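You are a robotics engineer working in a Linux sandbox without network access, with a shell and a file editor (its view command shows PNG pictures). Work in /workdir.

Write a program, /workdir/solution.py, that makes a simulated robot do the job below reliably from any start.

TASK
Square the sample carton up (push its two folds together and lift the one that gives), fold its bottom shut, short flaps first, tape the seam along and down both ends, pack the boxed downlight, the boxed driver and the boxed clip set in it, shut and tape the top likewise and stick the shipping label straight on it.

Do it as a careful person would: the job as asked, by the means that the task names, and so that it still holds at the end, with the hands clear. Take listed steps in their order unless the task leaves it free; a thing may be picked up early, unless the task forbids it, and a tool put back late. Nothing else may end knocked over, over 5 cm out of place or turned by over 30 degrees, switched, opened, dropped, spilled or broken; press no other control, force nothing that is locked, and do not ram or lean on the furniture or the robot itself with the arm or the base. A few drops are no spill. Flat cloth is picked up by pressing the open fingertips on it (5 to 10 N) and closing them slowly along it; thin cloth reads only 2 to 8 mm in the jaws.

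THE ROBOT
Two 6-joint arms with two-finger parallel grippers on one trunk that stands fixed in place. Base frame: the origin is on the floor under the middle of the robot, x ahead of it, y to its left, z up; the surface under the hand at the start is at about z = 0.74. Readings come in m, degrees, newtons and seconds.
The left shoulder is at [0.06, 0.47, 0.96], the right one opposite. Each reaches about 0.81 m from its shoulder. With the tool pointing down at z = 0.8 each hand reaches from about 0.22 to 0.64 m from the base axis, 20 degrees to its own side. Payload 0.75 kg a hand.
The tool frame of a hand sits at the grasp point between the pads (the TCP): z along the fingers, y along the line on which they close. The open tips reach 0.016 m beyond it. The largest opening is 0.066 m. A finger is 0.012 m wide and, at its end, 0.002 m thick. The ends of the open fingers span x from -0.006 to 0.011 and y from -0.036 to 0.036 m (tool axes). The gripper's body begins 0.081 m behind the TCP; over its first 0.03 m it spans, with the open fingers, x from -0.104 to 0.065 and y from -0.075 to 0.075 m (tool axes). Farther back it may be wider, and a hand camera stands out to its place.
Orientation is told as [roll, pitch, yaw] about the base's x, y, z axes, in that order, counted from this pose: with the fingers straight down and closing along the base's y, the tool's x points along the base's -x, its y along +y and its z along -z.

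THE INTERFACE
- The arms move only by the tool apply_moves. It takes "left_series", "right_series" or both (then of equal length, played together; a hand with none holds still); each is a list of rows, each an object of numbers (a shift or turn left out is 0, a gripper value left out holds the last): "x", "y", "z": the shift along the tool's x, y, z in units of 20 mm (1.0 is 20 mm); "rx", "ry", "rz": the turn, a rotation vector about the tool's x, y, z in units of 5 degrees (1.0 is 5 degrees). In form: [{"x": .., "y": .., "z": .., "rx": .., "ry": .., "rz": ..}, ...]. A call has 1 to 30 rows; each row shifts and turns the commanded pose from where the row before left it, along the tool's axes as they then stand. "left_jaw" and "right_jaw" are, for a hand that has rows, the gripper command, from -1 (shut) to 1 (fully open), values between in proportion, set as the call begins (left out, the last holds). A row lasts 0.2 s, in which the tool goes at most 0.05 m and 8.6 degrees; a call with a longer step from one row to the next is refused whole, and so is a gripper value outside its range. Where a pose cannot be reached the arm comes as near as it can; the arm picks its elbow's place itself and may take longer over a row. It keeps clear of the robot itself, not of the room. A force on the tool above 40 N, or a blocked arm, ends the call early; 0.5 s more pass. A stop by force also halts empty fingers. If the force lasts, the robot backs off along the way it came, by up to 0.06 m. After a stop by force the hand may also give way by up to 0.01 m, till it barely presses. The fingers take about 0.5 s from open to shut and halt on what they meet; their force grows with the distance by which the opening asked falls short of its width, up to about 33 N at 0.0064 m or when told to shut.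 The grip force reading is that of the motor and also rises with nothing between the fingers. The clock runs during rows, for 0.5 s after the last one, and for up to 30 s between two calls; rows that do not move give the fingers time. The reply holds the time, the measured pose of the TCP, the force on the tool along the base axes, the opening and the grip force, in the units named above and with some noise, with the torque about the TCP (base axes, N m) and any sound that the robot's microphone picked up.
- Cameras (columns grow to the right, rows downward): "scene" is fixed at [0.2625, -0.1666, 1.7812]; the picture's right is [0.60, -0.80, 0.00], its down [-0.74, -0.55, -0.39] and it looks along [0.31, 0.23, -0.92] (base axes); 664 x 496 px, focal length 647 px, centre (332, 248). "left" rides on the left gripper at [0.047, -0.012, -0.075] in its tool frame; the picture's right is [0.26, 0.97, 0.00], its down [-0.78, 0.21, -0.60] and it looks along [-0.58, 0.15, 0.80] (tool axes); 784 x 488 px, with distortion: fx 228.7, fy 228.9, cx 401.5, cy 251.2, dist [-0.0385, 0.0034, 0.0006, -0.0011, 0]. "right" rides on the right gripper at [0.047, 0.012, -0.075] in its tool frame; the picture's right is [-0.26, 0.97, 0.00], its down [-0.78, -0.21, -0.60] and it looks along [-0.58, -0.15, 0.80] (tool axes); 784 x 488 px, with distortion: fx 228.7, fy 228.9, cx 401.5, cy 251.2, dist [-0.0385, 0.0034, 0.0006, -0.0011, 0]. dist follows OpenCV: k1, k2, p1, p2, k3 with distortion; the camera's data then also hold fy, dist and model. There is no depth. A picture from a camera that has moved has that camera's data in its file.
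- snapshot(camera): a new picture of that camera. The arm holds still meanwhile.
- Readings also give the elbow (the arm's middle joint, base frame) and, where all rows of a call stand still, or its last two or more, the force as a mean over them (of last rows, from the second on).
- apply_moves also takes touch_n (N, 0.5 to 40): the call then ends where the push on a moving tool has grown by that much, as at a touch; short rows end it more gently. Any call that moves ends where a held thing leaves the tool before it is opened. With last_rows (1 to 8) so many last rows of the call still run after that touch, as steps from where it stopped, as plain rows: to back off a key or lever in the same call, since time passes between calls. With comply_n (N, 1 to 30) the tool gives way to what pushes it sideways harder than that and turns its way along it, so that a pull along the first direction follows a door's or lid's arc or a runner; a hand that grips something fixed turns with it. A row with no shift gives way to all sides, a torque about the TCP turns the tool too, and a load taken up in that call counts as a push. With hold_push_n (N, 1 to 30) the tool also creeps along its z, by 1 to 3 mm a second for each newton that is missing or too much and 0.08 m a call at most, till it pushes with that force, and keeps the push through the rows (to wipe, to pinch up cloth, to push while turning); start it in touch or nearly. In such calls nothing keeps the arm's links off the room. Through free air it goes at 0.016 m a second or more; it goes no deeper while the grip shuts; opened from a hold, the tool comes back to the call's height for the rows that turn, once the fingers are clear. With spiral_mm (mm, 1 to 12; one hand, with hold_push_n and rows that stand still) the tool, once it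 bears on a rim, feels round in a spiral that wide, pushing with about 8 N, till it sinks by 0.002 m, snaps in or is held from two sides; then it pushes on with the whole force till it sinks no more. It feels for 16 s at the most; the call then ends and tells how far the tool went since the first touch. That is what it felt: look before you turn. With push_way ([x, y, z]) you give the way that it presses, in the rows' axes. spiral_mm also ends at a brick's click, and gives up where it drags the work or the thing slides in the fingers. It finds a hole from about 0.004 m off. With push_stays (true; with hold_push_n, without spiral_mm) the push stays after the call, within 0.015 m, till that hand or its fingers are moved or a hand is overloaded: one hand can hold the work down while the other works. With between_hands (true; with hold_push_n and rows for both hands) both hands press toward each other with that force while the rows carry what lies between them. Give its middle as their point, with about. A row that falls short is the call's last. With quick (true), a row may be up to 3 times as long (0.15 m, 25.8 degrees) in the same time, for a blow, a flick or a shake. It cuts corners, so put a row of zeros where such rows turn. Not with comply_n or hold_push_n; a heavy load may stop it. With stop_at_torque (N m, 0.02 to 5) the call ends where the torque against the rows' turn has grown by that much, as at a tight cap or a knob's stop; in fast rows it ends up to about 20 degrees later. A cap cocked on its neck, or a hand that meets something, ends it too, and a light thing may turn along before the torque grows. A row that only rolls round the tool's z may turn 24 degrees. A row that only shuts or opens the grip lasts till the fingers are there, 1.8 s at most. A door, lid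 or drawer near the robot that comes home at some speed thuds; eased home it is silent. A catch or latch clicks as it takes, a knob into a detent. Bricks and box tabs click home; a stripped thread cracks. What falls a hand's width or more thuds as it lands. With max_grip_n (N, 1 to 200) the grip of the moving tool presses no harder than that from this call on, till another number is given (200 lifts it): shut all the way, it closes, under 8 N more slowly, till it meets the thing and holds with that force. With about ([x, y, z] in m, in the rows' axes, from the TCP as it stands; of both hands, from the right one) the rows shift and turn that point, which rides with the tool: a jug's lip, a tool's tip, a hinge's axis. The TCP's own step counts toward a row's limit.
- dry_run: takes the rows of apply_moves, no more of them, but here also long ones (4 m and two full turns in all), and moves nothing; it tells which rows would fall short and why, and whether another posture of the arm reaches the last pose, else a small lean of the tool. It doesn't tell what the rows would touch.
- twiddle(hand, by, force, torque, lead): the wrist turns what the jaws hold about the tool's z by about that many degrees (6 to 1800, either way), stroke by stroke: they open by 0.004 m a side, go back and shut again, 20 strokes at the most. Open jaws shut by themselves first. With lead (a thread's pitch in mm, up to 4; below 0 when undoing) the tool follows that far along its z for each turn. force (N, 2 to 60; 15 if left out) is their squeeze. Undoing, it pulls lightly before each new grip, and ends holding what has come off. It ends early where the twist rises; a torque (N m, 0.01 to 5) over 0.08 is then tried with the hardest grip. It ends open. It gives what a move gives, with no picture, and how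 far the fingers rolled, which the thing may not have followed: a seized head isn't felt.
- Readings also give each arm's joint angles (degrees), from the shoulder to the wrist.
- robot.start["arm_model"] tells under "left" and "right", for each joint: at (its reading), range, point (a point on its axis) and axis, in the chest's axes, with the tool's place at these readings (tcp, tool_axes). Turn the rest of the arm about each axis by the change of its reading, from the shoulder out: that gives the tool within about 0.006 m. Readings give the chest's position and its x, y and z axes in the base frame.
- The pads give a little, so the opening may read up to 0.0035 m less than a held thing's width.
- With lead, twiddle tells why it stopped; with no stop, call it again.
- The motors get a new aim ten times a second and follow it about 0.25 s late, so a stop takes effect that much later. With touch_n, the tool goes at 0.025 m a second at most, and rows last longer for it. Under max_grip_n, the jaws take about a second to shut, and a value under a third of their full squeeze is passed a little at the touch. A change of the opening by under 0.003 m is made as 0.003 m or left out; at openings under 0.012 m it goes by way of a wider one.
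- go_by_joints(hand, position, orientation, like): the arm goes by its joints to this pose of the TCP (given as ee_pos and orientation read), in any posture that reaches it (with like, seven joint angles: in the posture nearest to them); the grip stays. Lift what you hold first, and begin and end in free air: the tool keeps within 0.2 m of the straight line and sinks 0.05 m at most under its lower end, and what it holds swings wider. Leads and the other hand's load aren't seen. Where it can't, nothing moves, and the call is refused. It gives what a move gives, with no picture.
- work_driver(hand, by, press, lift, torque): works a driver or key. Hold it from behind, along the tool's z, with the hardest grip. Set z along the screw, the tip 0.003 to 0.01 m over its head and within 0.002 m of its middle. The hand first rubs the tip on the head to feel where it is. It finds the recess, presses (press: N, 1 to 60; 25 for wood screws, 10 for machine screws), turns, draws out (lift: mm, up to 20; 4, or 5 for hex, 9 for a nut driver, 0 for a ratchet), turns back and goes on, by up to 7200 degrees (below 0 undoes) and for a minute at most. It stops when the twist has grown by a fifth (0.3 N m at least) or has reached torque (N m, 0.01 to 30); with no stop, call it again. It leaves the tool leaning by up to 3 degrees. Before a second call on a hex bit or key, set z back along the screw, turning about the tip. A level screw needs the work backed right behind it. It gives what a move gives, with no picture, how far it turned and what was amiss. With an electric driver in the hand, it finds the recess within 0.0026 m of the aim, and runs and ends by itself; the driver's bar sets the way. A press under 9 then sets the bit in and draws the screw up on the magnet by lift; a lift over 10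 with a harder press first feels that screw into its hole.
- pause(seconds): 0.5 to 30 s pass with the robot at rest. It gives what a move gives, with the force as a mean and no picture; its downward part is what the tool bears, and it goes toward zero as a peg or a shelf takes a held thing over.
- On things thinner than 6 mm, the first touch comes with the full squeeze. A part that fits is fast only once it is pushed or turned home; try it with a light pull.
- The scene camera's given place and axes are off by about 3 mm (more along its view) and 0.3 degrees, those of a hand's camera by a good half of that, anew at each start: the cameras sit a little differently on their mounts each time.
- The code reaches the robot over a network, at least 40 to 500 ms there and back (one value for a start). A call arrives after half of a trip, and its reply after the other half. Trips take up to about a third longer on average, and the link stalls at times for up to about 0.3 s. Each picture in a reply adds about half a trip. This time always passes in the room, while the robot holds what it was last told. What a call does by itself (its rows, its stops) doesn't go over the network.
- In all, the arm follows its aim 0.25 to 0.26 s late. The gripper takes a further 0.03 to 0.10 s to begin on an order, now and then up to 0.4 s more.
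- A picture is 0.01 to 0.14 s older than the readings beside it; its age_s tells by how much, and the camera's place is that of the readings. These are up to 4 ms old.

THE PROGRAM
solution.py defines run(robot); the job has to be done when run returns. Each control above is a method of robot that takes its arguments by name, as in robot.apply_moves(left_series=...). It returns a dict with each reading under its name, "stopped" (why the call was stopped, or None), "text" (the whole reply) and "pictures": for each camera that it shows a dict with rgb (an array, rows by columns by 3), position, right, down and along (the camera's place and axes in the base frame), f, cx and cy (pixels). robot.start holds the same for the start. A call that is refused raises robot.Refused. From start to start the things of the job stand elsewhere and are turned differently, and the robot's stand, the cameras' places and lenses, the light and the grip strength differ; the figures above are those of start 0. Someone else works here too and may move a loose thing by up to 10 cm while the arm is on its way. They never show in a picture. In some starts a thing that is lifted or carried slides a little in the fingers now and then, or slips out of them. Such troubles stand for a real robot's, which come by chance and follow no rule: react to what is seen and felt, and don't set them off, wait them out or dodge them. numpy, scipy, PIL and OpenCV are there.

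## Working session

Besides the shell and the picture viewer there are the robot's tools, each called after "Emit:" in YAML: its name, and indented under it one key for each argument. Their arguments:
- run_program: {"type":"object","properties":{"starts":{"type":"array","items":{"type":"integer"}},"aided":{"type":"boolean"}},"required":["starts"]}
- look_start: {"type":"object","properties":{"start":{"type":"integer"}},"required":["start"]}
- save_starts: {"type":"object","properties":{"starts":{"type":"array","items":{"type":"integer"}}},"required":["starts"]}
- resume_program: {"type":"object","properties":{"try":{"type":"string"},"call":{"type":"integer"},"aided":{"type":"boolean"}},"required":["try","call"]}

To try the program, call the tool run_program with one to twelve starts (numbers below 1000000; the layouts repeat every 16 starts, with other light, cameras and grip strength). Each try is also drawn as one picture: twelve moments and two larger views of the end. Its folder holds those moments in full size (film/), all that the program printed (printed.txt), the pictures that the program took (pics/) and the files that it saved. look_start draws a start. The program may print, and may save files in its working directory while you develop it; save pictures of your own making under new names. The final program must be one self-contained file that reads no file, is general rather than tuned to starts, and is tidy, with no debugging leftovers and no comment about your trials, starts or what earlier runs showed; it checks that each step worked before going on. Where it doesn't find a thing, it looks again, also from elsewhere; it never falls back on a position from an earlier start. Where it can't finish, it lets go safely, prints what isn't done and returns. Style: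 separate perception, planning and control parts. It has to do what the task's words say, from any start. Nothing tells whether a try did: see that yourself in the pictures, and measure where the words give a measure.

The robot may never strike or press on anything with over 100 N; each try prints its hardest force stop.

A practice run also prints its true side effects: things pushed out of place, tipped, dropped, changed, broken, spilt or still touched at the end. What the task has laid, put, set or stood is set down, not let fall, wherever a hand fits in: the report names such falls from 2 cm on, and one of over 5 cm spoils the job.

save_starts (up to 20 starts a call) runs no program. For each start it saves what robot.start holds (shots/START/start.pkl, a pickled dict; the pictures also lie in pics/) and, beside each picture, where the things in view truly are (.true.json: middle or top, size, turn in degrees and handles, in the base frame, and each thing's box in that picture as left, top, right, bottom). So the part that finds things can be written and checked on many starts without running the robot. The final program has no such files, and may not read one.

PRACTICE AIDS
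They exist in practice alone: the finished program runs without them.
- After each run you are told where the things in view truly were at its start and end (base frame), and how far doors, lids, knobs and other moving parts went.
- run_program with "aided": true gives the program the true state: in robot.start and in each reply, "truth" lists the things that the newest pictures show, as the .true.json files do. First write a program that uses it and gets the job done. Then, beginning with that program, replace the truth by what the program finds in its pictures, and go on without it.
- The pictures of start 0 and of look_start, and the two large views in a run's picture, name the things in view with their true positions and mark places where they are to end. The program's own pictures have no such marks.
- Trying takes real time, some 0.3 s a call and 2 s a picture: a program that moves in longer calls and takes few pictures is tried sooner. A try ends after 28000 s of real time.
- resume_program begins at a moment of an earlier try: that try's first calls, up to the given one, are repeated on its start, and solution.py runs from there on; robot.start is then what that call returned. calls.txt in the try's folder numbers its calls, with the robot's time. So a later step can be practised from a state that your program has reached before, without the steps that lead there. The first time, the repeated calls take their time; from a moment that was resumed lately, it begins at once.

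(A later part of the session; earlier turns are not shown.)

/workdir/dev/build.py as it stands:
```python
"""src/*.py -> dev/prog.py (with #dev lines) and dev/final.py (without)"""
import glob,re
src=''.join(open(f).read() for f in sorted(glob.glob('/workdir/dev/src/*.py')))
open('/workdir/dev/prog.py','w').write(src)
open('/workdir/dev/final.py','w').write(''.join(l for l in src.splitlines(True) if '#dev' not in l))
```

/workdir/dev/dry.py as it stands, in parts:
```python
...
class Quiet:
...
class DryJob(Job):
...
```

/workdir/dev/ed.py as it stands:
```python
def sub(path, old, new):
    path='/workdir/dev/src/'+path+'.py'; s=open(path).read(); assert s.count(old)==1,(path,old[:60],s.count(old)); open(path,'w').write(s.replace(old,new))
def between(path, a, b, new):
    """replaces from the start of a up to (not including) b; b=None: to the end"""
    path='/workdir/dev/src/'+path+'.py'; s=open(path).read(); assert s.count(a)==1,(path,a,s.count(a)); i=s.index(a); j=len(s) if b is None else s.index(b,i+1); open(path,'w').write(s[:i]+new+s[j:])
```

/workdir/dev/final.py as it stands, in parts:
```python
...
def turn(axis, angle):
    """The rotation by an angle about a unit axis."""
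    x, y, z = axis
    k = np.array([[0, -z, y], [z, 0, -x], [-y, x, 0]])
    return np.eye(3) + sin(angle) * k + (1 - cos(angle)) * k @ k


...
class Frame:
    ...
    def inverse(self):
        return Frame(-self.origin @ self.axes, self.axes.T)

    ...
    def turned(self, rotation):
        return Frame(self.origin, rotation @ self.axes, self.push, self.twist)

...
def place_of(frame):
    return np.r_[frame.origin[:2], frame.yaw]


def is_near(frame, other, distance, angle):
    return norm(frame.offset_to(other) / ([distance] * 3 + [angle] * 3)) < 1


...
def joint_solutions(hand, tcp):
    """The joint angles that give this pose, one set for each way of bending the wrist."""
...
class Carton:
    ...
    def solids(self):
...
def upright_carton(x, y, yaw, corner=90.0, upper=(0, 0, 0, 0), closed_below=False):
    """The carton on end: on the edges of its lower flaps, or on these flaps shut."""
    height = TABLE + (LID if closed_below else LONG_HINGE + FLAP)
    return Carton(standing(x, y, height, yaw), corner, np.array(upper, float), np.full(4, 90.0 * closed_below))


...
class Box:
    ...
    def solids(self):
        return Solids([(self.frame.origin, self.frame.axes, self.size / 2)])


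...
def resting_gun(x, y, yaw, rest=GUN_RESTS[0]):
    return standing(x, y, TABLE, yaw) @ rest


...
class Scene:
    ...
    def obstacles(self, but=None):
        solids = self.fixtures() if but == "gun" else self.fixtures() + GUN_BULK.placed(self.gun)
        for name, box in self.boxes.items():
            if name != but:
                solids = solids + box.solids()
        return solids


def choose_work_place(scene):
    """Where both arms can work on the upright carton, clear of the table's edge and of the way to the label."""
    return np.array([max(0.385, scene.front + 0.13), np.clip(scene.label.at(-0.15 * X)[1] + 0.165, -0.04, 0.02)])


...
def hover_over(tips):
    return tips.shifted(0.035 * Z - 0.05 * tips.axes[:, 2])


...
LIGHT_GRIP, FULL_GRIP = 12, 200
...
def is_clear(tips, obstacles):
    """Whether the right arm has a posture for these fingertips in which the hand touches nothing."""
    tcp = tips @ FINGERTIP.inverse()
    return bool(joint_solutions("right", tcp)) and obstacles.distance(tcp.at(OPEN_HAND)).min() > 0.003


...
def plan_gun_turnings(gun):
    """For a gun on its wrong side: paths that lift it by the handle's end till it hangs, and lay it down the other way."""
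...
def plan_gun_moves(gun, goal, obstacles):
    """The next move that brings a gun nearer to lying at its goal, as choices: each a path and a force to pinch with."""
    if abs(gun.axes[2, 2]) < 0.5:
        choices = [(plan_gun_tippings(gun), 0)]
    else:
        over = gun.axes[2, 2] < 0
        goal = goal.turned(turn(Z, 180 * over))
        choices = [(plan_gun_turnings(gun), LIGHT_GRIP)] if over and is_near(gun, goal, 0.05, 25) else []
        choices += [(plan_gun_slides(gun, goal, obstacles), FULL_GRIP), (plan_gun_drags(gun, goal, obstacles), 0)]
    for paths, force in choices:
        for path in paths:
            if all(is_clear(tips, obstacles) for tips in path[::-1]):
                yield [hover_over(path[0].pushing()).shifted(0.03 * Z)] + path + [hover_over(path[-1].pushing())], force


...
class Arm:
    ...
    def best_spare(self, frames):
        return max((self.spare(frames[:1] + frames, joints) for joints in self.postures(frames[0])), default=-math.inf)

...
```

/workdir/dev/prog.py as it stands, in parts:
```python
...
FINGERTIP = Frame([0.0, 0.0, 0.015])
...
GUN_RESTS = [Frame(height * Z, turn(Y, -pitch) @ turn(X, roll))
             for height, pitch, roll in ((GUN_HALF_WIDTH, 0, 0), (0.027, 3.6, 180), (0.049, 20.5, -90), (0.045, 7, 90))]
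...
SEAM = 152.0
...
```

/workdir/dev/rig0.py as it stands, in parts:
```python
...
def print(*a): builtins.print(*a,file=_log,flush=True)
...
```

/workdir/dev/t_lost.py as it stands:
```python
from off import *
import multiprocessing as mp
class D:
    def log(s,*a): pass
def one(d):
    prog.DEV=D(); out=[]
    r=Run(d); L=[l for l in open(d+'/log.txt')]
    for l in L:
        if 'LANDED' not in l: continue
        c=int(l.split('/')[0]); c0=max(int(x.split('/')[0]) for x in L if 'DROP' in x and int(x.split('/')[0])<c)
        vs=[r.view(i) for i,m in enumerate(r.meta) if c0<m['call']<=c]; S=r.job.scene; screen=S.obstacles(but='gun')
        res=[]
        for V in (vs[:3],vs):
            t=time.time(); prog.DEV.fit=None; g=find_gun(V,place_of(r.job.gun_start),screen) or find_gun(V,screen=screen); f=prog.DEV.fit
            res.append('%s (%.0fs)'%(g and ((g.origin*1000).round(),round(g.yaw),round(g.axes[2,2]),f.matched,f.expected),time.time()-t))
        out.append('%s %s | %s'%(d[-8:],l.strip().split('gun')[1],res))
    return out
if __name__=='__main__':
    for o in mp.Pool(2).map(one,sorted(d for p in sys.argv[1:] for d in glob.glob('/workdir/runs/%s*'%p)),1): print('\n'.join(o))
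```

```bash
cd /workdir && cat > /tmp/t.py <<'E'
from dry import *
prog.DEV=Quiet()
for k in (0,2,7,12):
    job=DryJob(k); sc=job.scene; job.work=choose_work_place(sc); sc.boxes={}; C=upright_carton(*job.work,SEAM,90,[90]*4); obs=sc.obstacles(but='gun')+C.solids(); home=sc.gun
    g=resting_gun(*home.origin[:2],home.yaw+180,GUN_RESTS[1])
    print(k,g.yaw,g.axes.round(2).tolist(), is_near(g,home.turned(turn(Z,180)),0.05,25))
    for path in plan_gun_turnings(g):
        print([int(is_clear(t,obs)) for t in path],[len(joint_solutions('right',t@FINGERTIP.inverse())) for t in path],'%.1f'%job.right.best_spare([hover_over(path[0])]+path))
    print(np.array([t.origin for t in path]))
E
./py /tmp/t.py; grep -n "def is_near" -A6 dev/src/*.py; grep -n "JOINT_RANGES =" -A3 dev/src/*.py; grep -n "^GUN_GRIP\|^FINGERTIP" dev/src/*.py; grep -n "def hover_over" -A5 dev/src/*.py;  grep -n "def leaning" -A8 dev/src/*.py
```

```text
0 -175.00000000000003 [[-0.99, -0.09, -0.06], [-0.09, 1.0, -0.01], [0.06, 0.0, -1.0]] False
[1, 1, 1, 1, 1, 1, 1, 1, 1, 1] [2, 2, 2, 2, 2, 2, 2, 2, 2, 2] 17.9
[1, 1, 1, 1, 1, 1, 1, 1, 1, 1] [2, 2, 2, 2, 2, 2, 2, 2, 2, 2] 20.1
[1, 1, 1, 1, 1, 1, 1, 1, 1, 1] [2, 2, 2, 2, 2, 2, 2, 2, 2, 2] 16.0
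[1, 1, 1, 1, 1, 1, 1, 1, 1, 1] [2, 2, 2, 2, 2, 2, 2, 2, 2, 2] 1.8
[1, 1, 1, 1, 1, 1, 1, 1, 1, 1] [2, 2, 2, 2, 2, 2, 2, 2, 2, 2] -0.9
[1, 1, 1, 1, 1, 1, 1, 1, 1, 1] [2, 2, 2, 2, 2, 2, 2, 2, 2, 2] 2.5
[[ 0.63 -0.36  0.75]
 [ 0.6  -0.37  0.87]
 [ 0.53 -0.37  0.96]
 [ 0.53 -0.37  1.04]
 [ 0.58 -0.37  1.04]
 [ 0.58 -0.37  1.  ]
 [ 0.52 -0.37  0.98]
 [ 0.45 -0.38  0.92]
 [ 0.4  -0.38  0.85]
 [ 0.38 -0.39  0.76]]
2 -175.00000000000003 [[-0.99, -0.09, -0.06], [-0.09, 1.0, -0.01], [0.06, 0.0, -1.0]] False
[1, 1, 1, 1, 1, 1, 1, 1, 1, 1] [2, 2, 2, 2, 2, 2, 2, 2, 2, 2] 22.4
[1, 1, 1, 1, 1, 1, 1, 1, 1, 1] [2, 2, 2, 2, 2, 2, 2, 2, 2, 2] 27.0
[1, 1, 1, 1, 1, 1, 1, 1, 1, 1] [2, 2, 2, 2, 2, 2, 2, 2, 2, 2] 23.6
[1, 1, 1, 1, 1, 1, 1, 1, 0, 0] [2, 2, 2, 2, 2, 2, 2, 2, 2, 2] -0.1
[1, 1, 1, 1, 1, 1, 1, 1, 0, 0] [2, 2, 2, 2, 2, 2, 2, 2, 2, 2] 4.0
[1, 1, 1, 1, 1, 1, 1, 1, 0, 0] [2, 2, 2, 2, 2, 2, 2, 2, 2, 2] 5.0
[[ 0.53 -0.46  0.75]
 [ 0.5  -0.47  0.87]
 [ 0.43 -0.47  0.96]
 [ 0.43 -0.47  1.04]
 [ 0.48 -0.47  1.04]
 [ 0.48 -0.47  1.  ]
 [ 0.42 -0.47  0.98]
 [ 0.35 -0.48  0.92]
 [ 0.3  -0.48  0.85]
 [ 0.28 -0.49  0.76]]
7 -167.00000000000003 [[-0.97, -0.22, -0.06], [-0.22, 0.97, -0.01], [0.06, 0.0, -1.0]] False
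[1, 1, 1, 1, 1, 1, 1, 1, 1, 1] [2, 2, 2, 2, 2, 2, 2, 2, 2, 2] 26.2
[1, 1, 1, 1, 1, 1, 1, 1, 1, 1] [2, 2, 2, 2, 2, 2, 2, 2, 2, 2] 25.4
[1, 1, 1, 1, 1, 1, 1, 1, 1, 1] [2, 2, 2, 2, 2, 2, 2, 2, 2, 2] 16.8
[1, 1, 1, 1, 1, 1, 1, 1, 1, 1] [2, 2, 2, 2, 2, 2, 2, 2, 2, 2] 26.2
[1, 1, 1, 1, 1, 1, 1, 1, 1, 1] [2, 2, 2, 2, 2, 2, 2, 2, 2, 2] 25.4
[1, 1, 1, 1, 1, 1, 1, 1, 1, 1] [2, 2, 2, 2, 2, 2, 2, 2, 2, 2] 12.7
[[ 0.5  -0.58  0.75]
 [ 0.47 -0.59  0.87]
 [ 0.41 -0.6   0.96]
 [ 0.41 -0.6   1.04]
 [ 0.46 -0.59  1.04]
 [ 0.46 -0.59  1.  ]
 [ 0.4  -0.6   0.98]
 [ 0.32 -0.62  0.92]
 [ 0.28 -0.63  0.85]
 [ 0.26 -0.64  0.76]]
12 171.0 [[-0.99, 0.16, -0.06], [0.16, 0.99, 0.01], [0.06, 0.0, -1.0]] False
[1, 1, 1, 1, 1, 1, 1, 1, 1, 1] [2, 2, 2, 2, 2, 2, 2, 2, 2, 2] 1.1
[1, 1, 1, 1, 1, 1, 1, 1, 1, 1] [2, 2, 2, 2, 2, 2, 2, 2, 2, 2] 7.1
[1, 1, 1, 1, 1, 1, 1, 1, 1, 1] [2, 2, 2, 2, 2, 2, 2, 2, 2, 2] -5.5
[1, 1, 1, 1, 1, 1, 1, 1, 1, 1] [2, 2, 2, 2, 2, 2, 2, 2, 2, 2] 1.1
[1, 1, 1, 1, 1, 1, 1, 1, 1, 1] [2, 2, 2, 2, 2, 2, 2, 2, 2, 2] -8.1
[1, 1, 1, 1, 1, 1, 1, 1, 1, 1] [2, 2, 2, 2, 2, 2, 2, 2, 2, 2] -5.5
[[ 0.66 -0.5   0.75]
 [ 0.63 -0.49  0.87]
 [ 0.57 -0.48  0.96]
 [ 0.57 -0.48  1.04]
 [ 0.62 -0.49  1.04]
 [ 0.62 -0.49  1.  ]
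 [ 0.56 -0.48  0.98]
 [ 0.48 -0.47  0.92]
 [ 0.43 -0.46  0.85]
 [ 0.41 -0.46  0.76]]
dev/src/10_geometry.py:143:def is_near(frame, other, distance, angle):
dev/src/10_geometry.py-144-    return norm(frame.offset_to(other) / ([distance] * 3 + [angle] * 3)) < 1
dev/src/10_geometry.py-145-
dev/src/10_geometry.py-146-
dev/src/10_geometry.py-147-def standing(x, y, z, yaw):
dev/src/10_geometry.py-148-    return Frame([x, y, z], turn(Z, yaw))
dev/src/10_geometry.py-149-
dev/src/20_shapes.py:11:JOINT_RANGES = np.array([[-175, 175], [-104, 70], [24, 178], [-175, 175], [-105, 126], [-175, 175]], float)
dev/src/20_shapes.py-12-WIDEST = 0.066
dev/src/20_shapes.py-13-FINGERTIP = Frame([0.0, 0.0, 0.015])
dev/src/20_shapes.py-14-
dev/src/20_shapes.py:13:FINGERTIP = Frame([0.0, 0.0, 0.015])
dev/src/20_shapes.py:192:GUN_GRIP = Frame([-0.05, -0.0162, -0.008], turn(Z, 180) @ DOWN)
dev/src/42_plan_room.py:112:def hover_over(tips):
dev/src/42_plan_room.py-113-    return tips.shifted(0.035 * Z - 0.05 * tips.axes[:, 2])
dev/src/42_plan_room.py-114-
dev/src/42_plan_room.py-115-
dev/src/42_plan_room.py-116-def within_reach(hand, tips, margin=3.0):
dev/src/42_plan_room.py-117-    """Whether the hand can put its fingertips there with its wrist bent the usual way."""
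dev/src/20_shapes.py:16:def leaning(toward, lean, yaw=0.0):
dev/src/20_shapes.py-17-    """The axes of a hand that points down, is turned by the yaw, and leans its body toward a bearing."""
dev/src/20_shapes.py-18-    return turn(level(toward + 90), lean) @ turn(Z, yaw) @ DOWN
dev/src/20_shapes.py-19-
dev/src/20_shapes.py-20-
dev/src/20_shapes.py-21-def shoulder(hand):
dev/src/20_shapes.py-22-    return np.array([0.06, 0.47 * SIDE[hand], 0.96])
dev/src/20_shapes.py-23-
dev/src/20_shapes.py-24-
```

```bash
cd /workdir && cat > /tmp/e.py <<'E'
from ed import *
sub('47_plan_tape','''        choices = [(plan_gun_turnings(gun), LIGHT_GRIP)] if over and is_near(gun, goal, 0.05, 25) else []
''','''        arrived = is_near(resting_gun(*place_of(gun)), goal, 0.05, 25)
        choices = [(plan_gun_turnings(gun), LIGHT_GRIP)] if over and arrived else []
''')
E
./py /tmp/e.py; python3 dev/build.py; (timeout 500 ./py dev/t_slide.py 0,1,2,3,4,5,6,7 > /tmp/a.txt 2>&1 & timeout 500 ./py dev/t_slide.py 8,9,10,11,12,13,14,15 > /tmp/b.txt 2>&1; wait); cat /tmp/a.txt /tmp/b.txt | cut -d' ' -f1,7- | cut -c1-200; timeout 400 ./py dev/t_lost.py 100
```

```text
0  5.] drag+slide(2) drag+slide(2) drag+slide(2) drag+slide(2) x slide+flip(1) drag+slide+flip(2) tip+drag+slide(2)
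1 -6.] drag+slide(2) x drag+slide(2) drag+slide(2) x slide+flip(1) drag+slide+flip(2) tip+drag+slide(2)
2  5.] drag+slide(2) x drag+slide(2) drag+slide(2) x slide+flip(1) drag+slide+flip(2) tip+drag+slide(3)
3  5.] drag+slide(2) x drag+slide(2) drag+slide(2) x slide+flip(1) drag+slide+flip(2) tip+drag+slide(3)
4  6.] drag+slide(2) x drag+slide(2) drag+slide(2) x slide+flip(1) drag+slide+flip(2) tip+drag+slide(2)
5  5.] drag+slide(1) x drag+slide(1) drag+slide(1) x slide+flip(1) drag+slide+flip(2) tip+drag+slide(2)
6  5.] drag+slide(2) x drag+slide(2) drag+slide(2) x slide+flip(1) drag+slide+flip(2) tip+drag+slide(3)
7 13.] drag+slide(2) x drag+slide(2) drag+slide(1) x slide+flip(1) drag+slide+flip(2) tip+drag+slide(2)
8 -8.] drag+slide(2) x drag+slide(2) drag+slide(2) x slide+flip(1) drag+slide+flip(2) tip+drag+slide(2)
9  5.] drag+slide(2) x drag+slide(2) drag+slide(2) x slide+flip(1) drag+slide+flip(2) tip+drag+slide(3)
10 30.] drag+slide(2) x drag+slide(2) drag+slide(2) x slide+flip(1) drag+slide+flip(2) tip+drag+slide(2)
11 drag+slide(2) x drag+slide(2) drag+slide(2) x slide+flip(1) drag+slide+flip(2) tip+drag+slide(2)
12 -9.] drag+slide(2) x drag+slide(2) drag+slide(2) x slide+flip(1) drag+slide+flip(2) tip+drag+slide(2)
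13 10.] drag+slide(2) x drag+slide(1) drag+slide(1) x slide+flip(1) drag+slide+flip(2) tip+drag+slide(2)
14  6.] drag+slide(2) x drag+slide(2) drag+slide(2) x slide+flip(1) drag+slide+flip(2) tip+drag+slide(3)
15  8.] drag+slide(2) x drag+slide(2) drag+slide(2) x slide+flip(1) drag+slide+flip(2) tip+drag+slide(2)
_start10  [ 781 -648  789] yaw 134.0 tilt 90 | ['None (50s)', '(array([ 774., -650.,  789.]), 132, 0, 68, 98) (63s)']
_start12  [ 694 -704  767] yaw 119.0 tilt 176 | ['None (51s)', '(array([ 695., -708.,  767.]), 119, -1, 100, 129) (69s)']
0_start2  [ 705 -605  769] yaw 70.0 tilt 0 | ['None (66s)', '(array([ 714., -604.,  769.]), 69, 1, 91, 106) (13s)']
0_start3  [ 471 -711  767] yaw 102.0 tilt 176 | ['(array([ 474., -701.,  767.]), 103, -1, 20, 26) (58s)', '(array([ 475., -709.,  767.]), 103, -1, 91, 119) (69s)']
0_start5  [ 726 -328  769] yaw 157.0 tilt 0 | ['(array([ 729., -327.,  769.]), 157, 1, 71, 79) (14s)', '(array([ 728., -328.,  769.]), 158, 1, 100, 124) (69s)']
0_start6  [ 715 -637  769] yaw 128.0 tilt 0 | ['None (59s)', '(array([ 714., -637.,  769.]), 129, 1, 100, 111) (13s)']
0_start8  [ 739 -622  769] yaw 149.0 tilt 0 | ['None (65s)', '(array([ 743., -622.,  769.]), 149, 1, 89, 98) (13s)']
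0_start9  [ 638 -133  769] yaw 142.0 tilt 0 | ['(array([ 641., -135.,  769.]), 142, 1, 71, 83) (11s)', '(array([ 641., -135.,  769.]), 142, 1, 71, 85) (66s)']
```

```bash
cd /workdir && grep -n "arrived" dev/src/47_plan_tape.py dev/prog.py; sed -n 1,60p dev/src/30_perception.py | head -0; grep -n "^def locate" -A48 dev/src/30_perception.py; cat dev/harness.py | head -150
```

```text
dev/src/47_plan_tape.py:118:        arrived = is_near(resting_gun(*place_of(gun)), goal, 0.05, 25)
dev/src/47_plan_tape.py:119:        choices = [(plan_gun_turnings(gun), LIGHT_GRIP)] if over and arrived else []
dev/prog.py:1745:        arrived = is_near(resting_gun(*place_of(gun)), goal, 0.05, 25)
dev/prog.py:1746:        choices = [(plan_gun_turnings(gun), LIGHT_GRIP)] if over and arrived else []
403:def locate(views, colours, shapes, height, yaws, near=None, screen=None, area=WORK_AREA):
404-    """Finds a thing on the table, near a place or anywhere. It may lie in several ways, each with its shape.
405-
406-    Gives the number of the way and the thing's x, y and yaw, or None.
407-    """
408-    def guesses(shape):
409-        for spot in search_table(views, colours, shape, height, yaws, 5, area) if near is None else [near]:
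410-            yield spot
411-            close = nearest_views(views, np.r_[spot[:2], height], 3)
412-            yield from close and search_near(close, colours, shape, height, yaws, spot, 0.06 if near is None else 0.14)
413-
414-    found = []
415-    for way, shape in enumerate(shapes):
416-        for guess in guesses(shape):
417-            fit = fit_place(views, colours, shape, height, guess, screen, lenient=near is not None)
418-            if fit:
419-                DEV.fit = fit if not found or fit.share > max(found)[0] else DEV.fit  #dev
420-                found.append((fit.share, way, tuple(fit.numbers)))
421-                if fit.share > 0.85:
422-                    return way, fit.numbers
423-    return (max(found)[1], np.array(max(found)[2])) if found else None
424-
425-
426-def flat_shape(place):
427-    return [flat_carton(*place).solids()]
428-
429-
430-def guess_flat_carton(views):
431-    """Roughly the flat carton's x, y and yaw, from views whose cameras are not yet known well."""
432-    found = find_flat_carton([view for view in views if view.camera == "scene"])
433-    return search_table(views, [CARD], flat_shape, TABLE, np.arange(30, 151, 4), 1)[0] if found is None else found
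434-
435-
436-def find_flat_carton(views, near=None, screen=None):
437-    """The flat carton's x, y and yaw, or None."""
438-    found = locate(views, [CARD], [flat_shape], TABLE, np.arange(30, 151, 4), near, screen)
439-    return found and found[1]
440-
441-
442-def find_box(views, name, papers, near=None, floor=TABLE, screen=None):
443-    """The named box where it lies, on a broad or on a narrow side, or None. A white one does not show against papers."""
444-    if BOX_COLOURS[name] is WHITE:
445-        views = [view.blind_to(papers) for view in views]
446-    length, wide, high = BOX_SIZES[name]
447-    sizes = [(length, wide, high), (length, high, wide)]
448-    shapes = [lambda v, size=size: [lying_box(size, *v, floor).solids()] for size in sizes]
449-    found = locate(views, [BOX_COLOURS[name]], shapes, floor + 0.8 * high, np.arange(0, 180, 9), near, screen)
450-    return found and lying_box(sizes[found[0]], *found[1], floor)
451-
"""Development harness: logs, truth, and job state at step boundaries (for resume_program)."""
import sys,os,pickle,glob,time,traceback,builtins
sys.path.insert(0,'/workdir/dev')
import numpy as np, prog, cmodel
from prog import *
np.set_printoptions(suppress=True,linewidth=220,precision=1)
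class Robot:
    def __init__(s,robot,dev): s._r,s._d=robot,dev; s.start=robot.start; s.Refused=robot.Refused
    def __getattr__(s,n):
        f=getattr(s._r,n); d=s._d
        def call(**k):
            d.calls+=1
            try: r=f(**k)
            except s.Refused as e: d.log('REFUSED',n,str(e)[:300]); raise
            d.last=r
            if 'time_s' in r: d.time=r['time_s']
            if r.get('truth') and r.get('pictures'): d.merge(r['truth'])
            if r.get('heard'): d.log('HEARD',str(r['heard']).replace('a rip','R')[:160])
            if r.get('stopped'): d.log('STOPPED',r['stopped'][:300])
            odd=[l for l in r['text'].split('\n') if not any(w in l.split(':')[0] for w in ('time_s','ee_pos','orientation','force','torque','opening','joint','elbow','chest','heard','stopped'))]
            if odd and n!='snapshot': d.log('TEXT',n,' | '.join(odd)[:400])
            return r
        return call
class Dev:
    def __init__(s): s.calls=0; s.time=0; s.ang={}; s.known={}; s.cp=None; s.views=[]; s.moves=[]; s.asks=[]; s.gauge=np.zeros(3)
    def log(s,*a):
        with open('log.txt','a') as f: builtins.print('%d/%.0f'%(s.calls,s.time),*a,file=f)
    def merge(s,truth):
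        old=s.known.get('sample carton'); s.known.update({t['name']:t for t in truth}); cp=cmodel.cpose(truth,s.ang); new=s.known.get('sample carton')
        if cp is None and s.cp and old and new is not old: cp=(np.array(new['centre']),turn(Z,new.get('yaw',0)-old.get('yaw',0))@s.cp[1],-1)
        s.cp=cp or s.cp
    def saw(s,rig,view):
        s.views.append(dict(call=s.calls,camera=view.camera,truth=s.last.get('truth'),ang=dict(s.ang),cp=s.cp,arms={h:(a.joints,a.opening) for h,a in rig.arms.items()}))
        view.call=s.calls
        if view.camera in HANDS: a=rig.arms[view.camera]; s.moves.append((a.hand,a.led,a.joints,a.heading,a.planned,norm(a.push)+norm(a.twist)+a.weight,-s.calls,np.r_[a.force,a.torque]))
    def moved(s,rig,arms,settle):
        for a in arms:
            if a.load and abs(a.opening-getattr(a,'was',a.opening))>0.005: s.log('   OPENING',a.hand,a.load,'%.1f -> %.1f'%(a.was*1000,a.opening*1000))
            a.was=a.opening if a.load else 0; a.load or a.__dict__.pop('was')
        for a in arms: s.moves.append((a.hand,a.led,a.joints,a.heading,a.planned,norm(a.push)+norm(a.twist)+a.weight,s.calls,np.r_[a.force,a.torque]))
    def true_carton(s):
        """middle, axes (length, width, toward top)"""
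        o,R,_=s.cp; th=s.ang.get('th',2); return o+R@np.array([0,-0.085*cos(th),0.00175+0.085*sin(th)]),np.column_stack([R[:,1],R[:,2],R[:,0]])
    def carton(s,job,tag):
        c=getattr(job,'carton',None); t=''
        if c is not None: t='est %s yaw %.1f th %.0f up %s'%((c.frame.origin*1000).round().astype(int),c.frame.yaw%180,c.corner,c.upper.round().astype(int))
        if s.cp:
            m,A=s.true_carton(); t+=' | true %s yaw %.1f top %s %s'%((m*1000).round().astype(int),bearing(A[:,0])%180,(A[:,2]*100).round().astype(int),' '.join('%s=%.0f'%kv for kv in sorted(s.ang.items()) if abs(kv[1])>1.5))
        s.log('C',tag,t)
    def peek(s,job,tag,*keys,cam='scene',hands=True):
        """an extra picture, only to log the truth"""
        job.rig.look(cam); s.carton(job,tag) if not keys else s.things(tag,*keys)
        if hands: s.hands(job)
    def hands(s,job,tag=''):
        s.log('   ',tag,*['%s %s miss %s F %s op %.0f q %s |'%(h[0],(a.pose.origin*1000).round().astype(int),(a.aim.offset_to(a.pose)*[1e3,1e3,1e3,1,1,1]).round().astype(int),a.force.round().astype(int),a.opening*1000,a.joints.round().astype(int)) for h,a in job.rig.arms.items() if norm(a.planned-PARKED)>5])
    def springs(s,a):
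        P=Posture(a.hand,a.joints); t=-P.jacobian(P.tcp.origin).T@np.r_[a.force,a.torque]; d=a.led-a.joints-a.springs(a.joints,ZERO,ZERO)
        s.log('   K',a.hand[0],'F',a.force,'tau',t,'dq',d,'K',(t/np.radians(d)).round())
    def gun(s,job,tag,cams=('scene',)):
        """true roller and true in-hand turn against what the program believes, in the carton's frame"""
        for c in cams: job.rig.look(c)
        a=job.right; t=s.known['red tape gun']; G=a.pose@Frame(-ROLLER); c=np.array(t['centre']); d=unit(np.array(t['handles'][0])-c); w=np.degrees(cross(unit(G.axes@[-0.094,-0.017,0]),d))
        R=spin(w)@G.axes; m,A=s.true_carton(); F=standing(*m,job.carton.frame.yaw+wrap(bearing(A[:,0])-job.carton.frame.yaw,180)); E=job.carton.frame
        s.log('G',tag,'true',(1000*(F.local(c+R@ROLLER)-LID*Z)).round().astype(int),'est',(1000*(E.local(a.pose.origin)-LID*Z)).round().astype(int),'aim',(1000*(E.local(a.aim.origin)-LID*Z)).round().astype(int),'turn',w@G.axes,'F',(a.force@E.axes).round().astype(int),'tw %.2f op %.1f'%(a.torque@a.tcp.axes[:,2],a.opening*1000),'box',(m*1000).round().astype(int),'%.0f'%F.yaw,'q',a.joints.round().astype(int))
    def things(s,tag,*keys):
        s.log('T',tag,*['%s %s yaw %s tilt %s'%(n,(np.array(t.get('centre',t.get('top')))*1000).round().astype(int),t.get('yaw'),t.get('tilt')) for n,t in s.known.items() if any(k in n for k in keys)])
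    def guessed(s,job,guesses): s.asks.append((s.calls,list(guesses),job.scene.obstacles()))
    def here(s,job,name): s.mark(job,s.index,name)
    def trouble(s,job):
        e=sys.exc_info()[1]; s.log('TROUBLE',type(e).__name__,str(e)[:200],' '.join('%s:%d'%(f.name,f.lineno) for f in traceback.extract_tb(e.__traceback__)[1:6])); s.hands(job)
    def key(s,r): return np.r_[r['time_s'],r['left_ee_pos'],r['right_ee_pos']]
    def mark(s,job,index,name):
        job.rig.call('pause',seconds=0.5); robot=job.rig.robot; job.rig.robot=None
        pickle.dump((job,index,{k:v for k,v in s.__dict__.items() if k not in('last','views','moves','asks')}),open('/workdir/dev/state/%s.pkl'%'_'.join('%.4f'%v for v in s.key(s.last)),'wb'))
        job.rig.robot=robot; s.log('=== MARK before',name)
    def resume(s,start):
        best=None
        for f in sorted(glob.glob('/workdir/dev/state/*.pkl'),key=os.path.getmtime):
            d=np.abs(np.array([float(v) for v in os.path.basename(f)[:-4].split('_')])-s.key(start)); e=d[0]/1.0+d[1:].max()/0.002
            if d[0]<5 and (best is None or e<=best[0]+0.02): best=(e,f)
        job,index,d=pickle.load(open(best[1],'rb')); s.__dict__.update(d); s.log('RESUMED %.2f'%best[0]); return job,index
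def run(robot,until=None,extra=None,skip=False,tries=3,steps=99):
    dev=prog.DEV=Dev(); t0=time.time(); wrapped=Robot(robot,dev)
    if robot.start.get('truth'): dev.merge(robot.start['truth'])
    if robot.start['time_s']>0: job,index=dev.resume(robot.start); job.rig.robot=wrapped; job.__dict__.setdefault('gun_start',job.gun_home or job.scene.gun)
    else: job,index=Job(wrapped),0
    first=index
    try:
        while not skip and index<min(first+steps,len(job.steps())):
            words,step=job.steps()[index]; dev.index=index
            if until and until in words: break
            job.persist(step,tries=tries); index+=1
            dev.mark(job,index,job.steps()[index][0] if index<len(job.steps()) else 'end')
        if extra: extra(job,dev,lambda name:dev.mark(job,index,name))
    except Exception: dev.log('EXC',traceback.format_exc().splitlines()[-1])
    job.rig.robot=None
    pickle.dump(dict(job=job,views=dev.views,moves=dev.moves,asks=dev.asks),open('dev.pkl','wb'))
    dev.log('END real %.0f s cpu %.0f s'%(time.time()-t0,time.process_time()))
```

```bash
cd /workdir && python3 dev/build.py && cp dev/exp/drops.py solution.py && echo ok
```

```text
ok
```

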